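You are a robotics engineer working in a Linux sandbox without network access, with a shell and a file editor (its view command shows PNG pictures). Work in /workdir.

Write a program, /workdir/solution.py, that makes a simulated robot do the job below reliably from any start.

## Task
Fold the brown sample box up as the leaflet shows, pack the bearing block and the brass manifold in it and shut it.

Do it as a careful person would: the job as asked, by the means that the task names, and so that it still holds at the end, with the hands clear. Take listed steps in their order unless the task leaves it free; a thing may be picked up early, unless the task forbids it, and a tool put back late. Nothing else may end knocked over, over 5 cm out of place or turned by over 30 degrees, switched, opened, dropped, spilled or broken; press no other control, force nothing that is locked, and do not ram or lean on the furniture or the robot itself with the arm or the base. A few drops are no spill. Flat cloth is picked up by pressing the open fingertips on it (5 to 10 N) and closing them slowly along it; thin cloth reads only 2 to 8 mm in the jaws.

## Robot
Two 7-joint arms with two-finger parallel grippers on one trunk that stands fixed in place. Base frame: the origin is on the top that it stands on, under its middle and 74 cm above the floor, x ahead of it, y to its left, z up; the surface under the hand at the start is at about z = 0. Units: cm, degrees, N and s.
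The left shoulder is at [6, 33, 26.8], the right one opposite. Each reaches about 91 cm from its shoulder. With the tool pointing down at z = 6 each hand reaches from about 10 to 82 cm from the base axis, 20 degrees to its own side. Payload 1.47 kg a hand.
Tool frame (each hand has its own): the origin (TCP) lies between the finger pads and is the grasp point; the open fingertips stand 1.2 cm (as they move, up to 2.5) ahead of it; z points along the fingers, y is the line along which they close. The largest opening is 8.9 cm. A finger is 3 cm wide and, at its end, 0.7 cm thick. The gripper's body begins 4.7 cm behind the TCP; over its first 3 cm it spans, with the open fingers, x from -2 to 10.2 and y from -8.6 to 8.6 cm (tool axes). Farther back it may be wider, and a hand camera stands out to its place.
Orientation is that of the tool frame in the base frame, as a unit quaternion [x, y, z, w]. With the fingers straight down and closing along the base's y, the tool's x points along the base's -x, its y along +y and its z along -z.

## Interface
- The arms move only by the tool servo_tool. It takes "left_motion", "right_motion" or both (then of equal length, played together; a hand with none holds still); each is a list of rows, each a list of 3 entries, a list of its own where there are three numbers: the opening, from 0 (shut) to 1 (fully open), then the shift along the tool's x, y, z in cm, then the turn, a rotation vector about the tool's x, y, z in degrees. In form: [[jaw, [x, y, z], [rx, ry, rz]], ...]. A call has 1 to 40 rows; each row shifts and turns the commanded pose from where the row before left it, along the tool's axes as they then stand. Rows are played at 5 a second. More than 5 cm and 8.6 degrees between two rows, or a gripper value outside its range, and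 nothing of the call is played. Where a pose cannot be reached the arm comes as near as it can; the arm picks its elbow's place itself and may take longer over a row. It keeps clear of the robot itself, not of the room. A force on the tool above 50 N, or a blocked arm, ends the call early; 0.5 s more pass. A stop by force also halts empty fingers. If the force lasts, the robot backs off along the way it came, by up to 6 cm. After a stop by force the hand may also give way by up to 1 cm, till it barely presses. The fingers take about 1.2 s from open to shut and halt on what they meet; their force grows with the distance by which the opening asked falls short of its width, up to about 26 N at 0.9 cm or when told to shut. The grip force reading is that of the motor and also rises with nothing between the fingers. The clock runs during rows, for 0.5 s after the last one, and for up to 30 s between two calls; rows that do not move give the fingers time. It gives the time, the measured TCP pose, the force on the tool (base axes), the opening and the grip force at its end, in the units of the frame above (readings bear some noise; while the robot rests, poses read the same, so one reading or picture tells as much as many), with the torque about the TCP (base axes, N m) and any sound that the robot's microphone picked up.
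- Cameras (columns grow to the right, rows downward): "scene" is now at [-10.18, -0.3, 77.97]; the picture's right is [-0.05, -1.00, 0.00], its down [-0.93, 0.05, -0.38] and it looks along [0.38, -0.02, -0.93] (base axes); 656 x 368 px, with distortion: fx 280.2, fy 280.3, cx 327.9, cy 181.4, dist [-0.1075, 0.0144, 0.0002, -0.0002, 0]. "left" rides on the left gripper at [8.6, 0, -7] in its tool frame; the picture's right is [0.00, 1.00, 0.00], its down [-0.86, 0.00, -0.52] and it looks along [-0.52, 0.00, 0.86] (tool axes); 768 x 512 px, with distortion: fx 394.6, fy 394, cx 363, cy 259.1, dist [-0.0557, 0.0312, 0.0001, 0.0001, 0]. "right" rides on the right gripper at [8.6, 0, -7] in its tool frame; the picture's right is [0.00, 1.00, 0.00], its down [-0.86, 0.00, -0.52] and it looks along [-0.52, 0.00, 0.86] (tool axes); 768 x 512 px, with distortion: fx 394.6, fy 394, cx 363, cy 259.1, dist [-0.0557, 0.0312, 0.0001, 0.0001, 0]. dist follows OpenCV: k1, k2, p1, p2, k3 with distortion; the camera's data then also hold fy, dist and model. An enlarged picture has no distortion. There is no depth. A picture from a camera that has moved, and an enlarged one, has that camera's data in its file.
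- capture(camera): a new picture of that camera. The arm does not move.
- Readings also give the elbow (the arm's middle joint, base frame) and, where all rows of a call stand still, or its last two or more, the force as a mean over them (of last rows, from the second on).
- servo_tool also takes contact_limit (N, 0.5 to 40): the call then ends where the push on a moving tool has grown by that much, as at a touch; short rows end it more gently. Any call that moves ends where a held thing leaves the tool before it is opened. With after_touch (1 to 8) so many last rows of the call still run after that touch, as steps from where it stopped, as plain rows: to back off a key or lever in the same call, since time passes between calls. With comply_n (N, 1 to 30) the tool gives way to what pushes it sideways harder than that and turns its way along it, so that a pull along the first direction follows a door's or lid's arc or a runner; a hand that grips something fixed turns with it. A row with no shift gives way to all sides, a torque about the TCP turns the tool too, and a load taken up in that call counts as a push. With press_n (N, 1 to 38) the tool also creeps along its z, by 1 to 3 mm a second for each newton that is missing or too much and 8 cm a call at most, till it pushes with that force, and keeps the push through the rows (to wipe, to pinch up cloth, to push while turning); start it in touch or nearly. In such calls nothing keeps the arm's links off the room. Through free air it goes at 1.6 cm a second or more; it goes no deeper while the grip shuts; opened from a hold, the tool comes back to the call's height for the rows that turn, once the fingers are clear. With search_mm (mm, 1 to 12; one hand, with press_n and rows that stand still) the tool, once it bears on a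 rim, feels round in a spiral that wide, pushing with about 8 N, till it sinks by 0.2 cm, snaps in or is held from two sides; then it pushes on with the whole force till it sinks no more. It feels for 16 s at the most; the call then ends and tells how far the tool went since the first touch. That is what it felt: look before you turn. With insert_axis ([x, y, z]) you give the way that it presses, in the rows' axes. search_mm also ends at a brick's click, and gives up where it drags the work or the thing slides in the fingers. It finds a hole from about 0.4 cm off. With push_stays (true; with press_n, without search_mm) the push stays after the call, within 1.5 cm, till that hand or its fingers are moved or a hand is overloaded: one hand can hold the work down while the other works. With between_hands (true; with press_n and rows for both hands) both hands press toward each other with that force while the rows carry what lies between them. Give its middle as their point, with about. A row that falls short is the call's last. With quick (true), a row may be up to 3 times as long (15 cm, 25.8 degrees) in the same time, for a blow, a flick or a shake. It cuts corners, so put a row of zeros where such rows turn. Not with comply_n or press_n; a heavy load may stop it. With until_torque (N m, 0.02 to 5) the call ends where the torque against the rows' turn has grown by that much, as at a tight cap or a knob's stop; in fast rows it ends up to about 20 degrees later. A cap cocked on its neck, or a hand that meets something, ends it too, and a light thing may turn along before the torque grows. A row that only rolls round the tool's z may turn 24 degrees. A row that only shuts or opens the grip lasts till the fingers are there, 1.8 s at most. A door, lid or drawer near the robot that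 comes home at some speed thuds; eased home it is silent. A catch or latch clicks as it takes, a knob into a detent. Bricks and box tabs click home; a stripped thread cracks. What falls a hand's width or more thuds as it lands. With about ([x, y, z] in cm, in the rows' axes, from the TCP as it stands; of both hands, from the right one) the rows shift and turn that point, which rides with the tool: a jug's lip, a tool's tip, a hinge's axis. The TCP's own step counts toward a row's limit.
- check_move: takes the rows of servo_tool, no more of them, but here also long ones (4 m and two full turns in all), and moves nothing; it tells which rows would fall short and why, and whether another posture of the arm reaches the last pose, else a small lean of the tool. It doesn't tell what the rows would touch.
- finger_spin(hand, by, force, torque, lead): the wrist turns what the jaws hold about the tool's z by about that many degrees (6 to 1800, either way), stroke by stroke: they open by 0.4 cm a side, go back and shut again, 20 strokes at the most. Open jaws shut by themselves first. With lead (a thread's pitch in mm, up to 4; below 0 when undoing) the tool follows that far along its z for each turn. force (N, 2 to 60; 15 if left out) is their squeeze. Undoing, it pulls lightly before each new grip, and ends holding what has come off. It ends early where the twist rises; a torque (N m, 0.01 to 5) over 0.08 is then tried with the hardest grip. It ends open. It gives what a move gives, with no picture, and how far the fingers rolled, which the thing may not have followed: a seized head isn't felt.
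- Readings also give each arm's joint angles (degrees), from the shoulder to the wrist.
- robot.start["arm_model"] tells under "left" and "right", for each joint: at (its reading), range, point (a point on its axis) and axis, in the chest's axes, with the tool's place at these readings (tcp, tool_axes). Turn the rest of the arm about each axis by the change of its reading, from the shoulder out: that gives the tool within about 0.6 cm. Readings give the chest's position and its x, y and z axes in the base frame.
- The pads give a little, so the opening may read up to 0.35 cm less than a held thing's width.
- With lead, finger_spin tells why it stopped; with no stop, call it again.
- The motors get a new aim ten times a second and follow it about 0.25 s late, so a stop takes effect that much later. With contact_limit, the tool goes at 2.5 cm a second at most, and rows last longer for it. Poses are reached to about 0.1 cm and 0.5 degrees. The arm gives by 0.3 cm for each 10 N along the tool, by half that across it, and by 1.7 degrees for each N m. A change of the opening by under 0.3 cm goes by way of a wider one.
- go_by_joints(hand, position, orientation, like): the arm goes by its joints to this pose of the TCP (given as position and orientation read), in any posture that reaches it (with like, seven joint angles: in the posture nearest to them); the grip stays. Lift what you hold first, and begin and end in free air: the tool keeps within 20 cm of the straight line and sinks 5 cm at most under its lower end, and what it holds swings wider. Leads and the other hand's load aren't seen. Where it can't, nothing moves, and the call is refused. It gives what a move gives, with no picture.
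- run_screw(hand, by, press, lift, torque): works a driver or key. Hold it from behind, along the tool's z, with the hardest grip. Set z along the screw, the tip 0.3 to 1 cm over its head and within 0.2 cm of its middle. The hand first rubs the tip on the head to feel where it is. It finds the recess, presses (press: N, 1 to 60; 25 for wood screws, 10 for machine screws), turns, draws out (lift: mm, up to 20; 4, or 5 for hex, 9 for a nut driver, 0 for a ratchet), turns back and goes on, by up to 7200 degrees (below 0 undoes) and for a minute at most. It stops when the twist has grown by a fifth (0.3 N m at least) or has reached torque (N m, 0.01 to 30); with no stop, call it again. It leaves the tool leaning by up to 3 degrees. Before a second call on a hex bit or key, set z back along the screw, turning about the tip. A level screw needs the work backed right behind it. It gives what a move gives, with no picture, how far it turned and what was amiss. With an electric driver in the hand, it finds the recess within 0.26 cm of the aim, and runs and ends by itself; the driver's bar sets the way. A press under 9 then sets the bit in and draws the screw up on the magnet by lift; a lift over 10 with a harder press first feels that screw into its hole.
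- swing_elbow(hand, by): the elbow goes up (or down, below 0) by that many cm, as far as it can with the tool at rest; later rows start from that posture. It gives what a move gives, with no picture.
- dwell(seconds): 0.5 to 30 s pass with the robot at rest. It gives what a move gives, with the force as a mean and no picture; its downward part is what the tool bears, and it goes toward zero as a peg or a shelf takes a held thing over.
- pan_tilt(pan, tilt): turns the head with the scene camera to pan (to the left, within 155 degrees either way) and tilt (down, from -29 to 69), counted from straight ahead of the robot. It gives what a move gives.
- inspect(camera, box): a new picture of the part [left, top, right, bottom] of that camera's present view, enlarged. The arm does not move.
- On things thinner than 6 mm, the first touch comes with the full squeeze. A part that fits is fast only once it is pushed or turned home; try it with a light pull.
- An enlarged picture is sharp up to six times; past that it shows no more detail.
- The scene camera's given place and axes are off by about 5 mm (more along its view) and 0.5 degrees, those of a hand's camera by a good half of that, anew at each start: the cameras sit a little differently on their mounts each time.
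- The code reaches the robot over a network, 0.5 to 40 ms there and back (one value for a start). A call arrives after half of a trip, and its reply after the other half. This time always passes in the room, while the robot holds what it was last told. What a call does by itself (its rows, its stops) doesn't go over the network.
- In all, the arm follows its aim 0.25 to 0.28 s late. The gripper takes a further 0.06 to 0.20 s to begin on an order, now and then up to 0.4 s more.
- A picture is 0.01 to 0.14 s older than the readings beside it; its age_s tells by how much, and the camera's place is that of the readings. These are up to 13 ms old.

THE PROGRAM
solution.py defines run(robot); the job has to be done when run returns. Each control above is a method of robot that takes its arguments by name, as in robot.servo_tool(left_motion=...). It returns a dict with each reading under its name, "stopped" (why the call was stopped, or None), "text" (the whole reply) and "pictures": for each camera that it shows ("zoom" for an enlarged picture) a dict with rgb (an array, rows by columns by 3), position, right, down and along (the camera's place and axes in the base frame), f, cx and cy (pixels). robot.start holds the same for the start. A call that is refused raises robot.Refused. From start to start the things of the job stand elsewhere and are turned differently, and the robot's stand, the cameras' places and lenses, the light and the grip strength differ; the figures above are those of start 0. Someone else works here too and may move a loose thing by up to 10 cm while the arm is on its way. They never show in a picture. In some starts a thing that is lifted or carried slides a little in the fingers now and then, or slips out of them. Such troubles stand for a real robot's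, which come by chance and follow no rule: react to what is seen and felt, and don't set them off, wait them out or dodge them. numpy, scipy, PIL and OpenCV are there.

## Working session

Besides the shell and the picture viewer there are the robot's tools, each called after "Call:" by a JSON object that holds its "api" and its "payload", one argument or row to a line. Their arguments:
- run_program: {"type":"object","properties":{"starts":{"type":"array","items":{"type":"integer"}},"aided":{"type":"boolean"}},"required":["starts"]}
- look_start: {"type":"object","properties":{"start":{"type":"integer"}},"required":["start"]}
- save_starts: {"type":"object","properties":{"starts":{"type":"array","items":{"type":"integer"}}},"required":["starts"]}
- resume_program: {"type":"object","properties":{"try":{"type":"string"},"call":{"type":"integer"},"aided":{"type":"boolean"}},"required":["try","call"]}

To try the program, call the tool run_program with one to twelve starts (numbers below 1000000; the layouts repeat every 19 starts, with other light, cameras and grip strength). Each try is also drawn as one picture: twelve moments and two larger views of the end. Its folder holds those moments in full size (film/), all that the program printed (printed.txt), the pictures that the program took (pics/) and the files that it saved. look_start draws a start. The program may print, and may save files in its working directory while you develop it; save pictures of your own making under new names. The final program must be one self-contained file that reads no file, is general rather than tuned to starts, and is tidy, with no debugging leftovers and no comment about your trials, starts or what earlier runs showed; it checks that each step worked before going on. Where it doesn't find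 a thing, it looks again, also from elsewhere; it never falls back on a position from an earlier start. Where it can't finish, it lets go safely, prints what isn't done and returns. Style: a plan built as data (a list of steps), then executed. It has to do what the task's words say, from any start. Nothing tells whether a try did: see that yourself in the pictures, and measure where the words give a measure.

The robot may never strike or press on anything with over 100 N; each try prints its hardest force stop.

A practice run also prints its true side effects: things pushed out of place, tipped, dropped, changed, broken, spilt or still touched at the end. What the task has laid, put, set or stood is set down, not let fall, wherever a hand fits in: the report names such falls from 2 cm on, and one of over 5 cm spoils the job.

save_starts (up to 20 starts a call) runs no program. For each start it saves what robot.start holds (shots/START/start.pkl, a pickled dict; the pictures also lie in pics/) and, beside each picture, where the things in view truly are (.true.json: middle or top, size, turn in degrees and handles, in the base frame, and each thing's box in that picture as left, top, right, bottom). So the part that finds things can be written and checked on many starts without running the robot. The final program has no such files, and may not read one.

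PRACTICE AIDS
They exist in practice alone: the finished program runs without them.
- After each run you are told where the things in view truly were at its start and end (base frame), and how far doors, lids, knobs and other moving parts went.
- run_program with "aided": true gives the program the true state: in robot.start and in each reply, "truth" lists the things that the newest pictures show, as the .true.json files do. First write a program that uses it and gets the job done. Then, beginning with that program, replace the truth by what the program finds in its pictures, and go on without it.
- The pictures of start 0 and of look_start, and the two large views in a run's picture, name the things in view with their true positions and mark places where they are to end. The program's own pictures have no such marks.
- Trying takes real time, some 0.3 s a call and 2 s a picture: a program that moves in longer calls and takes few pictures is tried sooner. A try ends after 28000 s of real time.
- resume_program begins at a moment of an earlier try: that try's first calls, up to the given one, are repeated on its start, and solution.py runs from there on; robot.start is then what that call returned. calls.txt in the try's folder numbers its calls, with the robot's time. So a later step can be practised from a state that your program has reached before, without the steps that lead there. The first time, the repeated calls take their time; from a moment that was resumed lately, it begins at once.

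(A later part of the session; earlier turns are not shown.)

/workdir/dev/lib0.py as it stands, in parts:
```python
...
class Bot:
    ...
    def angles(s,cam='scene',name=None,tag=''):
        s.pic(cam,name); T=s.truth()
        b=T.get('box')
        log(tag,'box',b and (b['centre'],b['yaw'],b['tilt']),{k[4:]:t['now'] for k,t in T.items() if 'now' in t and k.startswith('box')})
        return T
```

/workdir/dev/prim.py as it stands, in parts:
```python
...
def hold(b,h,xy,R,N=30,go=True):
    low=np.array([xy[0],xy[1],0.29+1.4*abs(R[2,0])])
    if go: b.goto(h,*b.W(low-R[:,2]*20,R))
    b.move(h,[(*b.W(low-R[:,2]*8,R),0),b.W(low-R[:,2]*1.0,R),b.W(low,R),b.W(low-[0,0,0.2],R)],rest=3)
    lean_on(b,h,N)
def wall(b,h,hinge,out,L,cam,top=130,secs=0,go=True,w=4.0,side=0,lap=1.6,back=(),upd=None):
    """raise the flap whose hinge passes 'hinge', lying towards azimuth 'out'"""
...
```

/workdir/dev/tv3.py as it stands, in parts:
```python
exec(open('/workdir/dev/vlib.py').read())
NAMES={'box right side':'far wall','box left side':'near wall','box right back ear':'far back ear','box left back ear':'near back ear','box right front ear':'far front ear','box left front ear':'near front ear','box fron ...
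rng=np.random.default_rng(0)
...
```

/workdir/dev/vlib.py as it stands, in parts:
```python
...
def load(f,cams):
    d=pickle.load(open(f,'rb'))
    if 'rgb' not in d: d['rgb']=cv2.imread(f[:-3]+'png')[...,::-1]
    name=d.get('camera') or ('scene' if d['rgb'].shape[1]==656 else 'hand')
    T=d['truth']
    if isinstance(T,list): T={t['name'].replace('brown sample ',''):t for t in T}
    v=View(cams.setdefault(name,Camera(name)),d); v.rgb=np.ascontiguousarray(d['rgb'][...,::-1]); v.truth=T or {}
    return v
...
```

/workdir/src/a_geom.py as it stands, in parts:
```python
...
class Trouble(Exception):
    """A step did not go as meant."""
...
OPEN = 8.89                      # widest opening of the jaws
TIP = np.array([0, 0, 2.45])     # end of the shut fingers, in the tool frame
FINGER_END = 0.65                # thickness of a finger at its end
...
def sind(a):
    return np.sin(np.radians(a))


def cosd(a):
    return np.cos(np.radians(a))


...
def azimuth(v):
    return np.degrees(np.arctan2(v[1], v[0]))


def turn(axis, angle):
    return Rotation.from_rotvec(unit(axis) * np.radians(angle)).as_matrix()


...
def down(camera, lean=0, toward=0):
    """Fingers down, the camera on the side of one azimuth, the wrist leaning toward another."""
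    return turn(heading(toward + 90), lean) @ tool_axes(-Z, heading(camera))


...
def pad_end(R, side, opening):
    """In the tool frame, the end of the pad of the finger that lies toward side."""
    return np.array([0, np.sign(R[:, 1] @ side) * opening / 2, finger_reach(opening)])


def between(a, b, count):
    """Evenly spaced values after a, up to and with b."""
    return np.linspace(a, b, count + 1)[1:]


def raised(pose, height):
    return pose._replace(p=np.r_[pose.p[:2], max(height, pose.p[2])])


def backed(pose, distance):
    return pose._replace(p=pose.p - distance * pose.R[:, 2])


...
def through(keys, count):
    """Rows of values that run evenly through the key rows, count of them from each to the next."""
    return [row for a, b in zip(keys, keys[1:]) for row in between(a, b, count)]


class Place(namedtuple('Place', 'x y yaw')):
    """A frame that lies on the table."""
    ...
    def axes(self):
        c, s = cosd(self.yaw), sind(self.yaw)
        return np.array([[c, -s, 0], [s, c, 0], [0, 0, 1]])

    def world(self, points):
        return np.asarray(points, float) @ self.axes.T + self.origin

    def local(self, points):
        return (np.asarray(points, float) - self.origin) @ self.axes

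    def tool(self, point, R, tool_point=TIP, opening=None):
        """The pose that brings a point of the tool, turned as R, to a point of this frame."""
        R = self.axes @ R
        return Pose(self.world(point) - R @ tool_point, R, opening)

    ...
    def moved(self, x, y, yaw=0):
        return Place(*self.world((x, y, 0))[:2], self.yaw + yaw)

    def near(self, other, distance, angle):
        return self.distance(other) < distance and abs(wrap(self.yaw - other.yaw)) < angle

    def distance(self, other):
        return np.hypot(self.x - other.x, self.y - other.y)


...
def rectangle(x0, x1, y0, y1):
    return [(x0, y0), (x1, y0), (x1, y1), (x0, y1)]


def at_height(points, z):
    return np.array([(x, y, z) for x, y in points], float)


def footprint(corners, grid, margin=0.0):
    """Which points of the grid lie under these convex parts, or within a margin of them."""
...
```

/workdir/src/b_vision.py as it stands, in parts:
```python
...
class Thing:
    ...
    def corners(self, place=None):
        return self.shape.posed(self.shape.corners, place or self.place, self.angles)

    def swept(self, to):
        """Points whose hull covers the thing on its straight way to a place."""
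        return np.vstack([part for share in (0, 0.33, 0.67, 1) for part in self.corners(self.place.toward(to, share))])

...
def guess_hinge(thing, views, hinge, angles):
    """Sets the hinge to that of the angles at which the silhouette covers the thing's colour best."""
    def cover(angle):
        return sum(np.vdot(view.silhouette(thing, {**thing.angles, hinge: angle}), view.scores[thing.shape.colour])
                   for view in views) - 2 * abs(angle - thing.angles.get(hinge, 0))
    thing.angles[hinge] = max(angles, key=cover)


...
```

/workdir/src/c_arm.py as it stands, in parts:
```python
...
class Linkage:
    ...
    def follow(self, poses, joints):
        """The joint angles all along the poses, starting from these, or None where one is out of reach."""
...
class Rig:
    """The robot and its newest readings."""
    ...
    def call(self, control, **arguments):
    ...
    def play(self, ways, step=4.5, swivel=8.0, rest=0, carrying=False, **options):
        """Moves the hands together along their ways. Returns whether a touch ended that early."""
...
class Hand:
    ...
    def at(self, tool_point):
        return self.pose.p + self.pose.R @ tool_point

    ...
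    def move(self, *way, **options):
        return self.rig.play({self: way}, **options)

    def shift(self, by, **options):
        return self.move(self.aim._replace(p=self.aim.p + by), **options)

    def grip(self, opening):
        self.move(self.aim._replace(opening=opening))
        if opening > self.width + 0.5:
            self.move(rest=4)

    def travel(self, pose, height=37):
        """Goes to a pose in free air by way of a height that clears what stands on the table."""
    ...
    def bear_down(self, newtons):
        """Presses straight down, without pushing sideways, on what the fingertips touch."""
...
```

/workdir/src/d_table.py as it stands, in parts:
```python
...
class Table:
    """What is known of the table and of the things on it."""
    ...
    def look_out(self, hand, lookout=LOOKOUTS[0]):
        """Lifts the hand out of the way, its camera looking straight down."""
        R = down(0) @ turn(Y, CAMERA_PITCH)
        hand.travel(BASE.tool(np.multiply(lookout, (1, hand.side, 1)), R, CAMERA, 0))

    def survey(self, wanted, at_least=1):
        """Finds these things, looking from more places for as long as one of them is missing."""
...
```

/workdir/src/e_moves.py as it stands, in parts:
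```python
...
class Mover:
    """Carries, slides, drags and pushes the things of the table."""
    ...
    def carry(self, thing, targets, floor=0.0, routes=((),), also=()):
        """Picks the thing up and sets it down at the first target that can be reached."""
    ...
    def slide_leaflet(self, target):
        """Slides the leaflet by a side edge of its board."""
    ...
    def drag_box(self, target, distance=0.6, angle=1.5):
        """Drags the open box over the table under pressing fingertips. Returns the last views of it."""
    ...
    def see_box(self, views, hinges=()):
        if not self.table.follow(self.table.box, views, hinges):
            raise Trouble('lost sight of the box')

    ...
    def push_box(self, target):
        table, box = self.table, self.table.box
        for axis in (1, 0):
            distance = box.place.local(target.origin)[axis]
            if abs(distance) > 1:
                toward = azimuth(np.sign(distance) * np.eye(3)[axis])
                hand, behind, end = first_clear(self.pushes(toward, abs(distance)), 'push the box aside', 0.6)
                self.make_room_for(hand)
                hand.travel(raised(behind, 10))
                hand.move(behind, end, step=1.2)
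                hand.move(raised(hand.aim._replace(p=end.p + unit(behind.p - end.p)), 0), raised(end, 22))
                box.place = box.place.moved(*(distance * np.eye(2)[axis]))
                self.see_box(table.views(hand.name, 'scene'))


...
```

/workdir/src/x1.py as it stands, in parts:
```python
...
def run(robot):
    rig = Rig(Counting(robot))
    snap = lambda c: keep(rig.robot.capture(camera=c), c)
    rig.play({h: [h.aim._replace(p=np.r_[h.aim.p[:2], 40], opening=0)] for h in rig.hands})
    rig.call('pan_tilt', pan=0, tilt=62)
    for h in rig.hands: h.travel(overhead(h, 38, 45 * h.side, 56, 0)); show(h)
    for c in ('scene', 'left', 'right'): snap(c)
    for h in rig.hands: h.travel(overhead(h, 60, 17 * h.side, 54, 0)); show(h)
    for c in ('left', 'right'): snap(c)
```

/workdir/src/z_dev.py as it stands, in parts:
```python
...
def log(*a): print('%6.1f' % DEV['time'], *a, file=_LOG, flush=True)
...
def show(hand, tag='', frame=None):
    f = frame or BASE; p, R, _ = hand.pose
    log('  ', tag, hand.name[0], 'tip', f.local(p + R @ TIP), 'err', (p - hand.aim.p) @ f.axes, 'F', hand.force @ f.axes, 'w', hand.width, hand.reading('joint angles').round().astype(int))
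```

View /workdir/v/a.png

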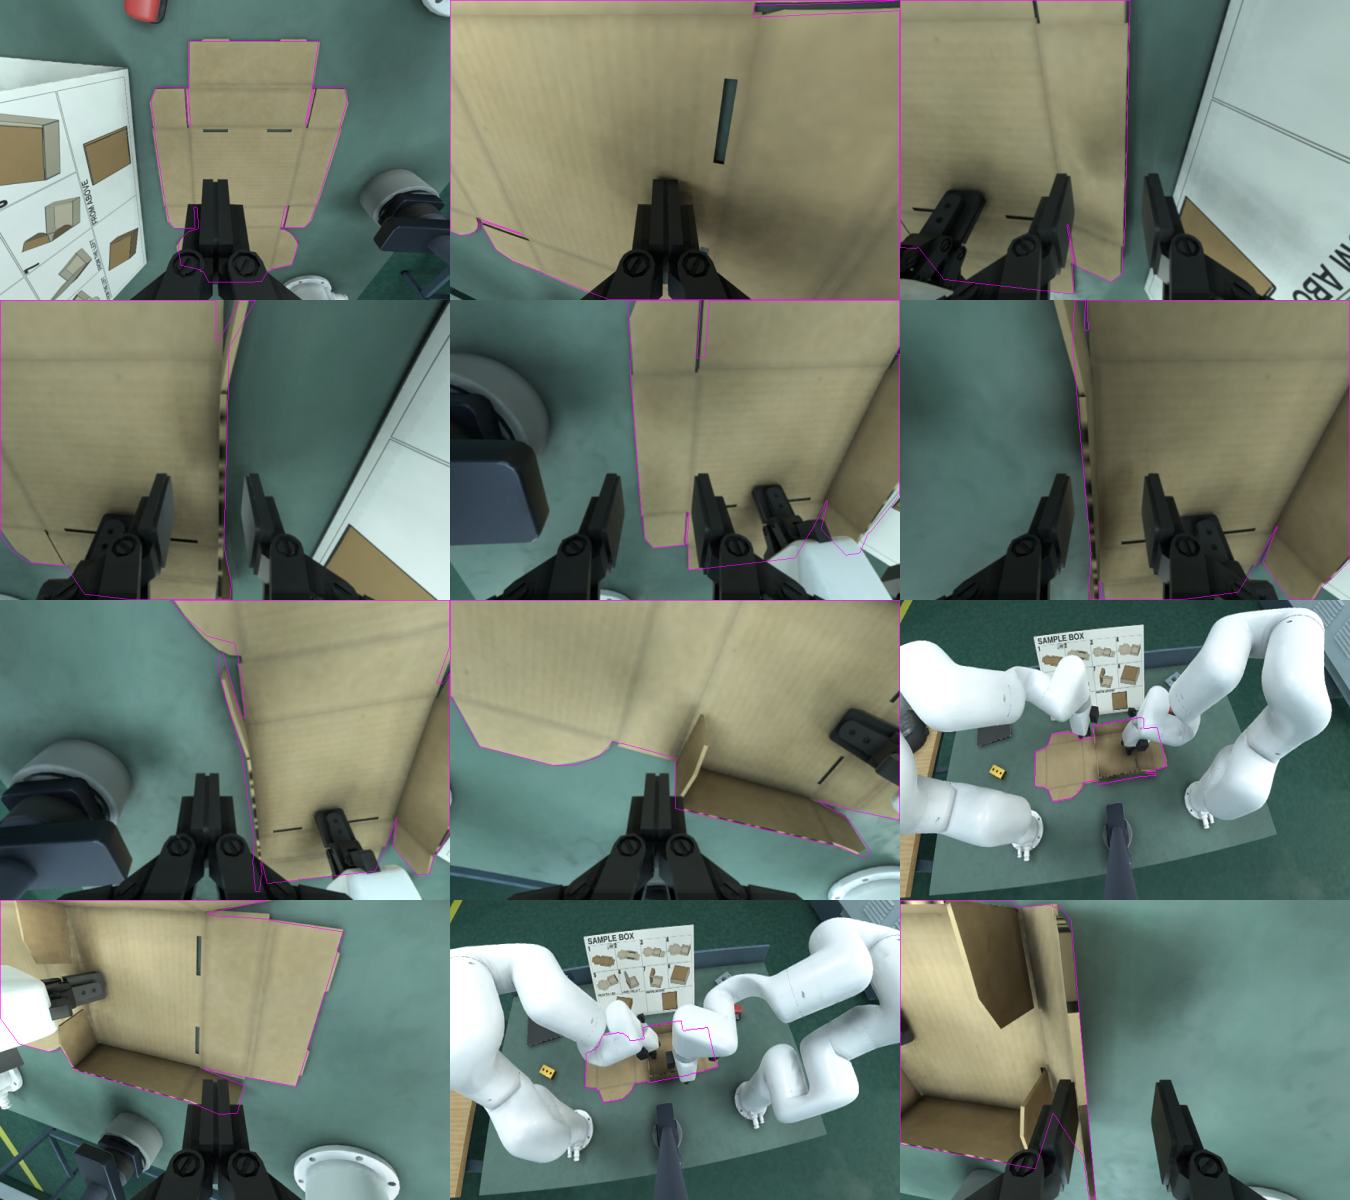

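```bash
cd /workdir; for n in 032 033 034 035; do echo == $n; sed -n '/^def ear/,/^$/p' runs/${n}_start13/solution.py | head -13 | cut -c1-200; done; cut -c1-200 runs/034_start13/log.txt; sed -n '/^def run/,$p' runs/034_start13/solution.py; python - <<'EOF'
import pickle,json,glob,numpy as np
st=pickle.load(open('shots/0/start.pkl','rb'))
for h in ('left','right'): print(st['arm_model'][h]['range'], st['arm_model'][h]['at'])
for s in range(19):
    T={}
    for f in glob.glob('shots/%d/pics/*.true.json'%s):
        T.update({t['name']:t for t in json.load(open(f))['things']})
    st=pickle.load(open('shots/%d/start.pkl'%s,'rb'))
    print(s,[ (T[k]['centre'][2]) for k in ('brown sample box','bearing block','brass manifold','stapler') if k in T], T['leaflet']['centre'],T['leaflet']['yaw'],T['stapler']['yaw'],st['chest position'],st['left_position'],st['right_position'])
EOF
```

```text
== 032
def ear(b,h,s,e,alpha,cam,top=153,go=True,r=3.5,secs=5):
    R=down(cam); zc=4.3
    n=np.array([-s*sind(alpha),0,cosd(alpha)]); piv=np.array([s*(8.65+(zc-0.15)/np.tan(np.radians(alpha))),e*7.85,0])
    def P(a,z=1.8,off=0):
        d=np.array([-s*sind(a),e*cosd(a),0]); m=np.array([-s*cosd(a),-e*sind(a),0])
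        sup=1.5*abs(R[:,0]@m)+1.2*abs(R[:,1]@m)+0.15+off
        return b.W(piv+r*d-sup*m+[0,0,z],R)
    if go: b.goto(h,*P(0,22,1))
    b.move(h,[(*P(-45,8,1),0),P(-45,1.8,1)])
    b.move(h,[P(a,1.8+np.clip((a+40)/130,0,1)*0.8) for a in np.linspace(-40,top,24)],rest=2); b.show(h,'ear'); b.angles(h,'top'); b.last=b.r.dwell(seconds=secs)
    b.move(h,[P(a,2.6) for a in np.linspace(top,75,8)]+[P(75,9)]); b.angles(h,'rest')

== 033
def ear(b,h,s,e,alpha,cam,top=153,go=True,r=4.3,secs=5):
    R=down(cam); zc=2.5
    n=np.array([-s*sind(alpha),0,cosd(alpha)]); piv=np.array([s*(8.65+(zc-0.15)/np.tan(np.radians(alpha))),e*7.85,0])
    def P(a,z=1.8,off=0):
        d=np.array([-s*sind(a),e*cosd(a),0]); m=np.array([-s*cosd(a),-e*sind(a),0])
        sup=1.5*abs(R[:,0]@m)+1.2*abs(R[:,1]@m)+0.15+off
        return b.W(piv+r*d-sup*m+[0,0,z],R)
    if go: b.goto(h,*P(0,22,1))
    b.move(h,[(*P(-25,8,1),0),P(-25,0.7,1)])
    b.move(h,[P(a,0.7) for a in np.linspace(-20,40,9)],rest=1); b.show(h,'ear40'); b.angles(h); b.move(h,[P(a,0.7+np.clip((a-40)/50,0,1)*0.8) for a in np.linspace(45,top,16)],rest=2); b.show(h,'ear');
    b.move(h,[P(a,1.5) for a in np.linspace(top,75,8)]+[P(75,9)]); b.angles(h,'rest')

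== 034
def ear(b,h,s,e,alpha,cam,top=150,go=False,r=4.0,secs=5,lean=22):
    piv=np.array([s*8.8,e*7.85,0])
    def P(a,z,off=0):
        R=down(cam,lean*np.clip((95-a)/55,0,1),90-90*s)
        d=np.array([-s*sind(a),e*cosd(a),0]); m=np.array([-s*cosd(a),-e*sind(a),0])
        sup=1.5*abs(R[:,0]@m)+(0.75+0.45*np.clip((a-40)/55,0,1))*abs(R[:,1]@m)+0.15+off
        return b.W(piv+r*d-sup*m+[0,0,z],R)
    if go: b.goto(h,*P(-20,20,1))
    b.move(h,[(*P(-20,8,0.7),0),P(-20,0.9,0.7)])
    b.move(h,[P(a,0.9) for a in np.linspace(-20,40,9)],rest=1); b.show(h,'ear40'); b.angles(h)
    b.move(h,[P(a,0.9+np.clip((a-40)/50,0,1)*0.7) for a in np.linspace(45,top,16)],rest=2); b.show(h,'ear'); b.angles(h,'top'); b.last=b.r.dwell(seconds=secs)
    b.move(h,[P(a,1.6) for a in np.linspace(top,95,6)]+[P(95,1.6,1),P(95,9,1)]); b.angles(h,'rest')

== 035
def ear(b,h,s,e,alpha,cam,top=150,go=False,r=4.0,secs=5,lean=22):
    piv=np.array([s*8.8,e*7.85,0])
    def P(a,z,off=0):
        R=down(cam,np.interp(a,[40,90,140],[lean,0,-8]),90-90*s)
        d=np.array([-s*sind(a),e*cosd(a),0]); m=np.array([-s*cosd(a),-e*sind(a),0])
        sup=1.5*abs(R[:,0]@m)+np.interp(a,[40,90,140],[0.75,1.2,0.8])*abs(R[:,1]@m)+0.15+off
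        return b.W(piv+r*d-sup*m+[0,0,z],R)
    if go: b.goto(h,*P(-20,20,1))
    b.move(h,[(*P(-20,8,0.7),0),P(-20,0.9,0.7)])
    b.move(h,[P(a,0.9) for a in np.linspace(-20,40,9)],rest=1); b.show(h,'ear40'); b.angles(h)
    b.move(h,[P(a,0.9+np.clip((a-40)/50,0,1)*0.7) for a in np.linspace(45,top,16)],rest=2); b.show(h,'ear'); b.angles(h,'top'); b.last=b.r.dwell(seconds=secs)
    b.move(h,[P(a,1.6) for a in np.linspace(top,95,6)]+[P(95,1.6,1),P(95,9,1)]); b.angles(h,'rest')

  [1]  ([26.9, -2.8, 0.2], 4.0, 0) lbe=-10.5 rs=86.1 rfe=-11.3 lfe=-10.5 ls=85.5 rbe=-11.3
   >> left hand out of reach, approached as far as the arm can: row 5 (row 5: the arm would meet the robot's body; short by 2.2 cm and 0.0 degrees)
ABORT l t 130.4 tip [-12.26  10.96   3.06] err [0. 0. 0.] 0.0 F [-0.16  0.61 -0.3 ] w 0.0 [ 37 -28  61 170   5  28 174]
  [3]  ([26.9, -2.8, 0.2], 4.0, 0) 
def run(robot):
    b=Bot(robot); h='left'; b.angles(h,update=True); R=down(80)
    ear(b,h,-1,1,84,80); b.angles(h,update=True)
    ear(b,h,1,1,84,80); b.angles('scene')
    b.move(h,[b.W([0,14,14],R)])
    unhold(b,'right',[0,-14,14]); h='right'
    hold(b,'left',(0,5),down(0,18,90),N=15); b.angles('right',update=True)
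    ear(b,h,-1,-1,82,-90,go=True); b.angles(h,update=True)
    ear(b,h,1,-1,82,-90)
    upright(b,h,1,-4,-90); upright(b,h,-1,-4,-90); b.angles('scene')
[[-175.0, 175.0], [-116.0, 118.0], [-175.0, 175.0], [-3.0, 181.0], [-175.0, 175.0], [-95.0, 178.0], [-175.0, 175.0]] [-47.49, -22.83, 12.65, 123.78, 4.97, 78.61, 143.21]
[[-175.0, 175.0], [-116.0, 118.0], [-175.0, 175.0], [-3.0, 181.0], [-175.0, 175.0], [-95.0, 178.0], [-175.0, 175.0]] [46.22, 6.43, 4.49, 94.48, -0.51, 79.1, -129.22]
0 [0.2, 0.9, 0.9, 1.6] [39.2, 28.6, 13.3] -89.0 77.0 [-0.02, -0.0, 26.8] [36.94, 52.36, 31.91] [38.64, 6.45, 31.79]
1 [0.2, 0.9, 0.9, 1.6] [33.0, -0.2, 13.3] -94.0 77.0 [-0.01, 0.0, 26.81] [52.89, -2.49, 26.85] [41.0, -49.24, 27.45]
2 [0.2, 0.9, 0.9, 1.6] [47.7, -6.2, 13.3] -98.0 77.0 [0.02, -0.0, 26.8] [38.93, -4.34, 31.41] [39.04, -40.97, 31.83]
3 [0.2, 0.9, 0.9, 1.6] [33.6, -1.9, 13.3] -84.0 77.0 [-0.01, 0.01, 26.81] [38.86, -4.9, 31.88] [33.52, -51.71, 24.04]
4 [0.2, 0.9, 0.9, 1.6] [34.7, 4.6, 13.3] -87.0 77.0 [0.01, -0.0, 26.8] [45.41, -8.85, 26.34] [36.2, -53.71, 34.17]
5 [0.2, 0.9, 0.9, 1.6] [48.5, 16.0, 13.3] -100.0 77.0 [-0.0, 0.01, 26.79] [6.86, 73.04, 26.28] [46.22, 2.56, 24.98]Traceback (most recent call last):
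  File "<stdin>", line 9, in <module>
KeyError: 'stapler'
```

```bash
cd /workdir; cat > src/f_fold.py <<'EOF'
# ---------------------------------------------------------------- folding

Station = namedtuple('Station', 'x y room')     # where the box lies for a step, and the room it needs before the leaflet
NEAR_SIDE, FAR_SIDE, FRONT = (Station(27, -2.5, room) for room in (14.3, 16.5, 13.1))
LID = Station(26, -16, 15.3)

Hold = namedtuple('Hold', 'side y lean')        # which hand holds the box down, where, and leaning how far to the lid
RIGHT_HOLD, LEFT_HOLD, LID_HOLD = Hold(-1, -5, -18), Hold(1, 5.5, 28), Hold(-1, 19, -15)
HOLDING_FORCE = 30

# Card springs back, so each panel is bent past its angle and kept there for some seconds.
Crease = namedtuple('Crease', 'station hold hinge out length camera aside lap bend seconds rest least')
CREASES = {
    'near wall': Crease(NEAR_SIDE, RIGHT_HOLD, (-8.65, -0.5), 180, 5.25, -90, -2, 1.6, 144.5, 6, 86, 78),
    'far wall': Crease(FAR_SIDE, RIGHT_HOLD, (8.65, -0.5), 0, 5.25, 90, 2, 1.6, 144.5, 6, 86, 78),
    'far wing': Crease(LID, LID_HOLD, (8.2, 23.5), 0, 4.45, 90, 0, 1.3, 153, 6, 92, 86),
    'near wing': Crease(LID, LID_HOLD, (-8.2, 23.5), 180, 4.45, -90, 0, 1.3, 153, 6, 92, 86),
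    'flap': Crease(LID, LID_HOLD, (0, 28.9), 90, 4.5, -90, 0, 1.3, 95, 1, 52, 38)}
WALL = 5.55                                     # from the hinge at a front or back wall's foot to that at its top


def forward(angle):
    """In the box's plane of y and z, the direction of a front panel that is raised by this angle."""
    return np.array([-cosd(angle), sind(angle)])


def backward(angle):
    return np.array([cosd(angle), sind(angle)])


def on_lid(back, lid, along):
    """The y and z of a point on the outside of the lid."""
    slope = back + lid
    return (8.15, CARD / 2) + WALL * backward(back) + along * backward(slope) + CARD / 2 * backward(slope - 90)


class Folder:
    """Folds and shuts the box. Mostly one hand holds it down while the other works, and looks from its own end."""

    def __init__(self, rig, table, mover):
        self.rig, self.table, self.mover, self.box = rig, table, mover, table.box
        self.hold = None
        self.unsure = ()

    def hand(self, side):
        return self.rig.left if side > 0 else self.rig.right

    def angle(self, hinge):
        return self.box.angles.get(hinge, 0)

    def look(self, expected=()):
        """Has the free hands wait beside the box and look at it. The hinges being worked on may be at any angle."""
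        box = self.box
        box.angles.update(expected)
        hands = [hand for hand in self.rig.hands if not self.hold or self.hold.side != hand.side]
        for hand in sorted(hands, key=lambda hand: -hand.side * hand.aim.p[1]):
            hand.travel(box.place.tool((0, 4 + 26 * hand.side, 25), down(90 * hand.side), opening=0), 22)
        views = self.table.views(*(hand.name for hand in hands))
        standing = [name for name in ('far wall', 'near wall', 'front', 'bottom', 'back') if self.angle(name)]
        for _ in range(2):
            for hinge in self.unsure:
                guess_hinge(box, views, hinge)
            found = self.table.follow(box, views, sorted({*standing, *self.unsure}))
        if not found:
            raise Trouble('lost sight of the box')

    def get_ready(self, station, hold, *hinges):
        """Has the box lie at the station and be held as told, for work on these hinges. Returns the working hand."""
        box, self.unsure = self.box, hinges
        place = self.table.place_of(station) if station else box.place
        slack = (2, 8) if self.angle('bottom') else (1, 3.5)
        if hold != self.hold or not box.place.near(place, *slack):
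            self.release()
        if not self.hold:
            self.look()
            if station and not box.place.near(place, *slack):
                self.mover.drag_box(place)
                self.look()
        if hold:
            self.hold_down(hold)
            return self.hand(-hold.side)
        return self.rig.right

    def hold_down(self, hold):
        hand, spot = self.hand(hold.side), np.array([0, hold.y, CARD + FINGER_END * abs(sind(hold.lean))])
        if self.hold:
            hand.bear_down(HOLDING_FORCE)
            return
        touch = self.box.place.tool(spot, down(0, hold.lean, 90), opening=0)
        hand.move(raised(backed(touch, 10), 22), backed(touch, 8), backed(touch, 1), touch, rest=1)
        self.hold = hold
        hand.shift(-0.5 * Z, rest=3)
        hand.bear_down(HOLDING_FORCE)
        show(hand, 'holds', self.box.place)  #D
        self.look()
        if np.linalg.norm(self.box.place.local(hand.at(TIP)) - spot) > 1.2:
            raise Trouble('the box is not held where it should be')

    def release(self):
        if self.hold:
            hand, self.hold = self.hand(self.hold.side), None
            hand.move(backed(hand.pose, 0.4), step=0.5)
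            hand.move(backed(hand.aim, 10))

    def lift_edge(self, hand, hinge, length, camera, angle):
        """Presses a finger's pad on a flat panel's edge and takes that up by friction, so that it stays off the table."""
        R = down(camera, 6)

        def pad_at(out, z):
            return hinge.tool((out, 0, z), R, pad_end(R, X, 4), 4)

        def push():
            return hand.force @ hinge.axes[:, 0]

        hand.move(pad_at(length + 0.8, 12), pad_at(length + 0.8, 3))
        for _ in range(3):
            hand.move(pad_at(length + 0.8, 0.5), *(pad_at(length + gap, 0.04) for gap in (0.7, 0.1, -0.45)), rest=3)
            show(hand, 'touch', hinge)  #D
            pressed = length - 0.45 - min(0.8, 0.062 * (12 - push()))
            hand.move(pad_at(pressed, 0.04), rest=2)
            hand.move(*(pad_at(pressed - (length - 0.7) * (1 - cosd(a)), 0.04 + (length - 0.28) * sind(a))
                        for a in between(0, angle, 11)), rest=3)
            show(hand, 'lifted', hinge)  #D
            held = push() > 2
            hand.move(pad_at(length + 0.9, (length - 0.28) * sind(angle)))
            if held:
                hand.move(pad_at(length + 0.9, 12))
                return
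        raise Trouble('the edge did not come up')

    def bend(self, hand, hinge, crease, start):
        """Pushes a raised panel over with the pad of the outer finger, and lets it come back slowly."""
        length, radius = crease.length, crease.length - crease.lap

        def pad_at(out, z, lean=6):
            R = down(crease.camera, lean)
            return hinge.tool((out, 0, z), R, pad_end(R, X, 4), 4)

        def by_edge(a, gap=0.0):
            return pad_at(length * cosd(a) + gap, CARD / 2 + length * sind(a) - crease.lap)

        def by_face(a):
            out, z = radius * backward(a) + CARD / 2 * backward(a - 90)
            return pad_at(out, z + CARD / 2, 6 + max(0, a - 130) / 2)

        def reached():
            out, _, z = hinge.local(hand.at(pad_end(down(crease.camera), X, 4)))
            return azimuth((out, z - CARD / 2))

        start = np.clip(start - 12, 22, 80)
        hand.move(raised(by_edge(start, 1.2), 14), by_edge(start, 1.2))
        aim = crease.bend + 2
        hand.move(*map(by_edge, np.arange(start, 90, 6)), *map(by_face, np.linspace(90, aim, 9)), rest=3)
        for _ in range(4):
            if reached() > crease.bend - 1.5:
                break
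            aim += min(8, 1.3 * (crease.bend - 0.5 - reached()))
            hand.move(by_face(aim), rest=3)
        show(hand, 'bent %.1f' % reached(), hinge)  #D
        self.rig.call('dwell', seconds=crease.seconds)
        hand.move(*map(by_face, between(aim, crease.rest - 17, 8)), rest=1)
        hand.move(raised(hand.aim, 12))

    def fold(self, name):
        """Folds up a side wall, a wing of the lid or its flap."""
        crease = CREASES[name]
        hand = self.get_ready(crease.station, crease.hold, name)
        if self.angle(name) < 14:
            self.lift_edge(hand, self.box.place.moved(*crease.hinge, crease.out), crease.length, crease.camera, 50)
            self.look({name: 19})
            if self.angle(name) < 5:
                raise Trouble(f'the {name} still lies flat')
            self.get_ready(crease.station, crease.hold, name)
        self.bend(hand, self.box.place.moved(*crease.hinge, crease.out).moved(0, crease.aside), crease, self.angle(name))
        self.look({name: crease.rest})
        if self.angle(name) < crease.least:
            raise Trouble(f'the {name} stands at only {self.angle(name):.0f} degrees')

    def fold_ear(self, side, end):
        """Sweeps an ear inward with the shut fingers, low down so that its wall is not pushed over."""
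        name = f'{side} {end} ear'
        s, e = (1 if side == 'far' else -1), (1 if end == 'back' else -1)
        camera, lean = (75, 19) if side == 'far' else (15, 10)
        hand = self.get_ready(FAR_SIDE if side == 'far' else FRONT, RIGHT_HOLD if end == 'back' else LEFT_HOLD, name)

        def behind(a, z, gap=0.0):
            R = down(e * camera, np.interp(a, (40, 90, 140), (lean, 0, -8)), 90 - 90 * s)
            along, push = np.array([-s * sind(a), e * cosd(a), 0]), np.array([-s * cosd(a), -e * sind(a), 0])
            fingers = np.abs(push @ R[:, :2]) @ (1.5, np.interp(a, (40, 90, 140), (0.75, 1.2, 0.8)))
            return self.box.place.tool((8.8 * s, 7.85 * e, z) + 4 * along - (fingers + CARD / 2 + gap) * push, R, opening=0)

        hand.move(behind(-20, 12, 0.7), behind(-20, 4, 0.7), behind(-20, 0.9, 0.7))
        hand.move(*(behind(a, np.interp(a, (40, 90), (0.9, 1.6))) for a in np.linspace(-20, 150, 28)), rest=2)
        show(hand, 'ear', self.box.place)  #D
        self.rig.call('dwell', seconds=5)
        hand.move(*(behind(a, 1.6) for a in between(150, 95, 5)), behind(95, 1.6, 1), behind(95, 12, 1))
        self.look({name: 88})
        if self.angle(name) < 60:
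            raise Trouble(f'the {name} still stands out')

    def straighten(self, side, hold):
        """Nudges a side wall upright again after its ears are in."""
        name, s = f'{side} wall', 1 if side == 'far' else -1
        hand = self.get_ready(FAR_SIDE if side == 'far' else FRONT, hold, name)

        def beside(x, z):
            return self.box.place.tool((s * (x + 1.2), 4 * hand.side, z), down(90 * hand.side), opening=0)

        hand.move(beside(11.5, 12), beside(11.5, 2.2), beside(10.2, 2.2), beside(8.7, 2.2), rest=4)
        hand.move(beside(10.5, 2.2), beside(10.5, 12))
        self.look({name: 86})
        if self.angle(name) < 82:
            raise Trouble(f'the {name} leans out at {self.angle(name):.0f} degrees')

    def raise_front(self):
        """Takes up the end of the inner wall, and by that the front wall."""
        hand, reach, lap = self.get_ready(FRONT, LEFT_HOLD, 'front'), 10.7, 1.2
        if self.angle('front') < 10:
            self.lift_edge(hand, self.box.place.moved(0, -14.05, -90), 5.55, 90, 45)
            self.look({'strip': 5, 'inner': 8})
            self.get_ready(FRONT, LEFT_HOLD, 'front')
        hinge, R = self.box.place.moved(0, -8.15, -90), down(90, 10)

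        def by_edge(a, gap=0.0):
            return hinge.tool((reach * cosd(a) + gap, 0, max(0.1, 0.1 + reach * sind(a) - lap)), R, pad_end(R, X, 4), 4)

        start = np.clip(self.angle('front'), 5, 60)
        hand.move(raised(by_edge(start, 1.8), 15), raised(by_edge(start, 1.8), 5), by_edge(start, 1.6), by_edge(start), rest=2)
        hand.move(*(by_edge(a, -0.15) for a in between(start, 102, 24)), rest=2)
        show(hand, 'front', hinge)  #D
        self.rig.call('dwell', seconds=4)
        hand.move(*(by_edge(a, 0.5) for a in between(102, 40, 6)), raised(by_edge(40, 0.5), 15))
        self.look({'front': 46, 'strip': 9, 'inner': 10})
        if self.angle('front') < 32:
            raise Trouble('the front wall did not stay up')

    def curl_inner_wall(self):
        """Pushes the inner wall over the ears and down into the box, which leaves it hooked."""
        hand, R = self.get_ready(FRONT, LEFT_HOLD, 'front', 'inner'), down(0, 5, -90)

        def tip_at(y, z):
            return self.box.place.tool((0, y, z), R, opening=0)

        def behind(front, inner, along):
            strip = front + np.clip(inner - front - 25, (inner - front) / 2, 95)
            y, z = (-8.15, CARD / 2) + WALL * forward(front) + 0.7 * forward(strip) + along * forward(inner) + CARD / 2 * forward(inner - 90)
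            return tip_at(y + FINGER_END * np.clip((inner - 180) / 15, -1, 1), z)

        keys = [(50, 68, 4.4), (68, 95, 4.4), (74, 120, 4.4), (77, 140, 4.3), (80, 160, 4.1), (84, 180, 4.0),
                (88, 200, 4.0), (89, 220, 4.2), (89, 243, 4.3)]
        if self.angle('strip') + self.angle('inner') < 70:
            hand.move(tip_at(-18, 13), tip_at(-17, 8), *(behind(*key) for key in through(keys, 7)), rest=2)
            show(hand, 'curled', self.box.place)  #D
            self.rig.call('dwell', seconds=5)
            hand.move(behind(89, 225, 4.3), behind(89, 210, 4.3), behind(88, 195, 4.5), tip_at(-2, 8), tip_at(-5, 13))
            self.look({'front': 52, 'strip': 57, 'inner': 30})
        if self.angle('strip') + self.angle('inner') < 65:
            self.box.angles['strip'] = self.box.angles['inner'] = (self.angle('strip') + self.angle('inner')) / 2
            raise Trouble('the inner wall did not stay hooked')

    def lock_inner_wall(self):
        """Pinches the inner wall against the front wall and presses its tabs into their slots."""
        hand, box = self.get_ready(FRONT, LEFT_HOLD, 'front', 'inner'), self.box

        def jaws(y, z, opening, lean=0, squeeze=0.0):
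            R = down(0, lean, -90)
            return box.place.tool((0, y, z), R, pad_end(R, -Y, opening), opening - squeeze)

        if self.angle('front') < 75:
            self.rig.heard = ''
            hand.move(jaws(-13.5, 13, 8.6, 7), jaws(-13.5, 4, 8.6, 7))
            hand.move(*(jaws(-8.3 - 5.6 * cosd(a), z, opening, 7) for a, z, opening in np.linspace((45, 4, 8.6), (89, 4.7, 7), 9)), rest=2)
            hand.move(jaws(-8.35, 4.7, 6, 7), jaws(-8.35, 4.7, 5.5, 7, 0.7), rest=3)
            for z, opening, lean in ((3.7, 5.45, 6), (2.7, 5.2, 5), (1.8, 4.6, 4), (1, 3.8, 3), (0.45, 2.8, 2), (0.45, 2, 0), (1, 1.4, 0)):
                hand.move(jaws(-8.35, z, opening, lean, 0.5), step=0.3, rest=2)
                show(hand, 'roll', box.place)  #D
                if hand.width > opening + 1.8:
                    raise Trouble('the inner wall is wedged')
        else:
            hand.move(jaws(-9.2, 13, 4), jaws(-9.2, 1.6, 4))
        hand.move(jaws(-8.35, 1.6, 1, 0, 1), step=0.3, rest=4)
        if hand.width > 1.4:
            raise Trouble('the inner wall does not lie against the front wall')
        hand.shift(-0.8 * Z, step=0.25, rest=2)
        show(hand, 'pinch', box.place)  #D
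        hand.shift(0.4 * Z, step=0.25)
        hand.grip(3)
        hand.move(raised(hand.aim, 10.5))
        hand.grip(0)
        for x in (0, 3, -3):
            above, touch, pressed = (box.place.tool((x, -7.7, z), down(0), opening=0) for z in (8, 6.2, 5.1))
            hand.move(above, touch)
            hand.move(pressed, step=0.15, rest=8)
            show(hand, 'press', box.place)  #D
            hand.move(above, step=1)
            if self.rig.heard.count('click') >= 2:
                break
        self.look({'front': 89.5, 'strip': 86, 'inner': 93})
        if self.angle('front') < 82 or self.rig.heard.count('click') < 2:
            raise Trouble('the tabs have not clicked home')

    def tip_tray(self, angles, seconds=0.0):
        """Pinches the far wall and turns the tray about the back wall's foot through these angles."""
        hand = self.rig.right

        def pinch(angle, opening=None):
            tilt = turn(X, -angle)
            return self.box.place.tool((0, 8.15, CARD / 2) + tilt @ (8.65, -6.65, 1.85), tilt @ down(90, 37, -90), opening=opening)

        start = self.angle('bottom')
        hand.move(self.box.place.tool((6, -14, 24), down(0), opening=3), backed(pinch(start), 12), backed(pinch(start), 6))
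        hand.move(pinch(start), step=2)
        hand.grip(0)
        show(hand, 'tray', self.box.place)  #D
        if not 0.1 < hand.width < 1:
            raise Trouble('the side wall is not in the fingers')
        for angle in angles:
            hand.move(*map(pinch, between(start, angle, int(abs(angle - start) / 5.5) + 1)), rest=1 + int(5 * seconds), carrying=True)
            start, seconds = angle, 0
        hand.grip(3)
        hand.move(backed(hand.aim, 10), self.box.place.tool((6, -6, 24), down(0)))

    def fold_back(self):
        """Creases the back wall by standing the tray on it. The box is left lying on its back wall and lid."""
        self.get_ready(LID, None, 'bottom')
        self.tip_tray((88, 48), seconds=2)
        self.look({'bottom': 31})
        if self.angle('bottom') < 20:
            raise Trouble('the back wall has not kept its crease')

    def set_upright(self):
        """Lays the box on its bottom again."""
        self.get_ready(None, None, 'bottom', 'back')
        if self.angle('bottom') > 5:
            self.tip_tray((0,))
            self.look({'back': self.angle('back') + self.angle('bottom'), 'bottom': 0})
        if self.angle('bottom') > 5:
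            raise Trouble('the box does not lie on its bottom')
        self.box.angles['bottom'] = 0

    def shut(self):
        """The left hand swings the lid over and steadies it; the right stops the box, tucks the flap in and presses."""
        self.get_ready(None, None, 'back', 'lid')
        rig, left, right = self.rig, self.rig.left, self.rig.right

        def tip_at(yz, lean, side):
            R = down(0, lean, 90)
            return self.box.place.tool((1, *yz), R, TIP + side * FINGER_END * Y * np.sign(R[1, 1]), 0)

        def swinging(back, lid, along, lap, lean):
            return tip_at(on_lid(back, lid, along) - (0, lap), lean, -1)

        def spread(yz, lean, opening):
            R = down(0, lean, 90)
            return self.box.place.tool((1, *yz), R, pad_end(R, -Y, opening), opening)

        def cupping(gap):
            point = on_lid(90, 90 - gap, 7.95)
            span = (8.35, 4.3) - point
            return spread(point, -azimuth(span), min(OPEN, np.linalg.norm(span)))

        def tucking(flap, lap):
            return tip_at(on_lid(88, 68, 15.1) + 4.5 * backward(156 + flap) + (0.2, -lap - 0.15), -20, 1)

        if not self.is_shut():
            right.move(tip_at((-12, 14), -50, 1), tip_at((-10, 3.8), -50, 1), tip_at((-8.35, 3.8), -50, 1))
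            keys = [(min(30, self.angle('back')), 0, 15.2, 1, 24), (50, 6, 15.2, 1.6, 30), (62, 11, 15.2, 2.2, 35), (72, 16, 11.5, 0, 35),
                    (85, 25, 8, 0, 30), (90, 38, 6.3, 0, 25), (90, 52, 6.6, 0, 25), (90, 65, 7, 0, 22)]
            end = on_lid(*keys[0][:3])
            left.move(tip_at(end + (4, 9), 24, -1), tip_at(end + (2, -1), 24, -1), swinging(*keys[0]))
            left.move(*(swinging(*key) for key in through(keys[:-1], 6)), rest=1)
            rig.play({left: [swinging(*key) for key in through(keys[-2:], 6)], right: [tip_at((-10.5, 3.8), -50, 1)]}, rest=1)
            for hand in rig.hands: show(hand, 'swung', self.box.place)  #D
            point = on_lid(*keys[-1][:3])
            left.move(*(spread(point, 20, opening) for opening in between(0, OPEN, 15)), rest=3)
            left.move(spread(point, 30, OPEN), cupping(24), step=1, swivel=4)
            right.move(tip_at((-13, 4.8), -45, 1), tip_at((-12.5, 9), -25, 1), tucking(35, 1.2))
            self.table.views('right', 'left')  #D
            right.move(*(tucking(*key) for key in through([(35, 1.2), (104, 0.7)], 12)), rest=2)
            for hand in rig.hands: show(hand, 'tucked', self.box.place)  #D
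            self.table.views('right', 'left')  #D
            rig.play({left: [cupping(gap) for gap in between(24, 12, 8)], right: [tip_at((-6.4, 6.8), -25, 1)]}, rest=2)
            for hand in rig.hands: show(hand, 'lowered', self.box.place)  #D
            right.move(tip_at((-9, 7), -25, 1), step=0.6)
            self.table.views('right', 'left')  #D
            right.move(tip_at((-9, 11), -25, 1), tip_at((-5.5, 11), -20, -1), tip_at((-5.5, 9), -20, -1))
            right.move(tip_at((-5.5, 5.7), -20, -1), step=0.4, rest=6)
            for hand in rig.hands: show(hand, 'pressed', self.box.place)  #D
            left.shift(self.box.place.axes @ Y, step=0.5)
            left.shift(self.box.place.axes @ (0, 8, 14))
            right.shift(2 * Z, step=0.5)
            self.look({'back': 88, 'lid': 92, 'flap': 88})
        if not self.is_shut():
            raise Trouble('the lid has not stayed shut')

    def is_shut(self):
        return self.angle('back') > 80 and self.angle('back') + self.angle('lid') > 172


EOF
cat > src/g_job.py <<'EOF'
# ---------------------------------------------------------------- the job

WORK_AREA = at_height(rectangle(6, 44, -27.5, 36), 0)
TRIES = 3


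class Job(Folder):
    """The folding, with what comes before and after it."""

    def __init__(self, robot):
        rig = Rig(robot)
        table = Table(rig)
        super().__init__(rig, table, Mover(rig, table))
        self.set_aside = []

    def look_round(self):
        rig, table = self.rig, self.table
        rig.play({hand: [raised(hand.aim, 40)._replace(opening=0)] for hand in rig.hands})
        rig.call('pan_tilt', pan=0, tilt=62)
        table.survey(table.things, at_least=2)
        table.rail.place = table.rail.place.moved(0, table.rail.place.local(table.leaflet.place.origin)[1])

    def place_for_leaflet(self):
        """A place against the rail that leaves the most room for folding."""
        table = self.table

        def merit(place):
            covered = footprint([table.leaflet.swept(place)], table.grid)
            return min(43.5, table.room_before(place)) - 0.1 * place.distance(table.leaflet.home) - 0.005 * (covered & ~table.bare).sum()

        return max([table.leaflet.place] + [table.rail.place.moved(-10.4, shift) for shift in range(-16, 17, 2)], key=merit)

    def park(self, needed, reserved=(), also=()):
        """Carries the loose things out of the zones that are needed now, to places outside the reserved ones too."""
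        table = self.table
        for thing in table.loose:
            if footprint(needed, thing.rim()[:, 0], 1).any():
                others = [np.vstack(other.corners()) for other in table.things + table.stand if other is not thing]
                spots = table.spots(thing, [*needed, *reserved, *others], 2.5, (0, -45, 45))
                self.note_moved(thing)
                self.mover.carry(thing, spots, also=also)

    def note_moved(self, thing):
        if thing not in (self.table.block, self.table.manifold, *self.set_aside):
            self.set_aside.append(thing)

    def areas_for_box(self):
        return [WORK_AREA, self.box.swept(Place(*FRONT[:2], 0))]

    def move_leaflet_away(self):
        leaflet, target = self.table.leaflet, self.place_for_leaflet()
        log('   leaflet to', np.array(target), self.table.room_before(target))  #D
        if leaflet.place.distance(target) > 0.7:
            self.park([leaflet.swept(target)], self.areas_for_box(), leaflet.corners(target))
            self.note_moved(leaflet)
            self.mover.slide_leaflet(target)
        if self.table.room_before(leaflet.place) < 38:
            raise Trouble('the leaflet leaves too little room')

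    def clear_work_area(self):
        leaflet = self.table.leaflet
        self.park(self.areas_for_box(), [leaflet.swept(leaflet.home)])

    def lay_out_blank(self):
        """Drags the blank to where it is folded, and learns on it how the hands' cameras sit."""
        table, views = self.table, []
        self.mover.drag_box(table.place_of(NEAR_SIDE))
        for camera, y in ((-90, 24), (0, 16), (90, 20)):
            poses = {hand: self.box.place.tool((0, 4 + hand.side * y, 22), down(camera * hand.side), opening=0) for hand in self.rig.hands}
            if views:
                self.rig.play({hand: [pose] for hand, pose in poses.items()})
            else:
                for hand, pose in poses.items():
                    hand.travel(pose, 22)
            views += table.views('left', 'right')
        if not table.follow(self.box, views) or fit(self.box, views, cameras=[table.cameras['left'], table.cameras['right']]) < 0.85:
            raise Trouble('the blank does not look as it should')
        told(self.box); log('   mounts', table.cameras['left'].mount, table.cameras['right'].mount)  #D

    def pack(self, part, x):
        """Lays a part on the box's bottom, lengthwise; the way leads round the lid where that allows a lower one."""
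        thing, place = getattr(self.table, part), self.box.place
        routes = [()] + [place.world([(side, 27, 0), (side, -2, 0)])[:, :2] for side in (-13, 13)]
        if thing.place.distance(place.moved(x, 0)) > 1.5:
            self.mover.carry(thing, [place.moved(x, 0, 90), place.moved(x, 0, -90)], CARD, routes)

    def push_box_aside(self):
        """Takes the box out of the way of the things that are to go back."""
        table, box = self.table, self.box
        needed = [thing.swept(thing.home) if thing is table.leaflet else np.vstack(thing.corners(thing.home)) for thing in self.set_aside]
        if footprint(needed, box.rim()[:, 0], 1).any():
            others = [np.vstack(other.corners()) for other in (table.leaflet, table.rail, table.stapler, *table.stand)]
            spots = table.spots(box, needed + others, 2)
            if not spots:
                raise Trouble('there is no free place for the box')
            log('   box to', np.array(spots[0]))  #D
            self.mover.push_box(spots[0])
            if footprint(needed, box.rim()[:, 0], 0).any():
                raise Trouble('the box is still in the way')

    def put_back(self):
        while self.set_aside:
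            thing = self.set_aside[-1]
            if not thing.place.near(thing.home, 2, 8):
                if thing is self.table.leaflet:
                    self.mover.slide_leaflet(thing.home)
                else:
                    self.mover.carry(thing, [thing.home])
            self.set_aside.pop()

    def stand_clear(self):
        for hand in self.rig.hands:
            self.table.look_out(hand)

    def let_go(self):
        """Sets down what a hand carries and draws both hands back, the holding one last."""
        for hand in sorted(self.rig.hands, key=lambda hand: bool(self.hold) and self.hold.side == hand.side):
            if self.hold and self.hold.side == hand.side:
                self.release()
            hand.let_go()

    def recover(self, trouble):
        self.let_go()
        if 'lost sight' in str(trouble):
            self.table.survey([self.box])


Step = namedtuple('Step', 'name action arguments', defaults=[()])
PLAN = [
    Step('look over the table', Job.look_round),
    Step('move the leaflet away', Job.move_leaflet_away),
    Step('clear the work area', Job.clear_work_area),
    Step('lay the blank out', Job.lay_out_blank),
    Step('fold up the near side wall', Job.fold, ['near wall']),
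    Step('fold up the far side wall', Job.fold, ['far wall']),
    Step('fold in the far back ear', Job.fold_ear, ['far', 'back']),
    Step('fold in the far front ear', Job.fold_ear, ['far', 'front']),
    Step('straighten the far side wall', Job.straighten, ['far', LEFT_HOLD]),
    Step('fold in the near front ear', Job.fold_ear, ['near', 'front']),
    Step('fold in the near back ear', Job.fold_ear, ['near', 'back']),
    Step('straighten the near side wall', Job.straighten, ['near', RIGHT_HOLD]),
    Step('fold up the front wall', Job.raise_front),
    Step('roll the inner wall over the ears', Job.curl_inner_wall),
    Step('click the tabs home', Job.lock_inner_wall),
    Step('fold the back wall', Job.fold_back),
    Step('fold the far wing', Job.fold, ['far wing']),
    Step('fold the near wing', Job.fold, ['near wing']),
    Step('fold the flap', Job.fold, ['flap']),
    Step('set the box on its bottom', Job.set_upright),
    Step('pack the bearing block', Job.pack, ['block', 3.1]),
    Step('pack the manifold', Job.pack, ['manifold', -3.5]),
    Step('shut the box', Job.shut),
    Step('push the box aside', Job.push_box_aside),
    Step('put back what was moved', Job.put_back),
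    Step('take the hands away', Job.stand_clear)]


def attempt(job, step):
    """Tries a step a few times. Returns whether it worked."""
    last = None
    for _ in range(TRIES):
        try:
            if last:
                job.recover(last)
            step.action(job, *step.arguments)
            return True
        except Trouble as trouble:
            print(f'Trying to {step.name}: {trouble}.')
            log('TROUBLE', trouble); [show(hand, '', job.box.place) for hand in job.rig.hands]  #D
            last = trouble
    return False


def run(robot):
    job = Job(robot)
    for number, step in enumerate(PLAN):
        if skipped(job, number, step): continue  #D
        if not attempt(job, step):
            attempt(job, Step('let go', Job.let_go))
            print('Not done: ' + '; '.join(left.name for left in PLAN[number:]) + '.')
            return
    print('The box is folded, packed and shut.')
EOF
```

```text
(no output)
```

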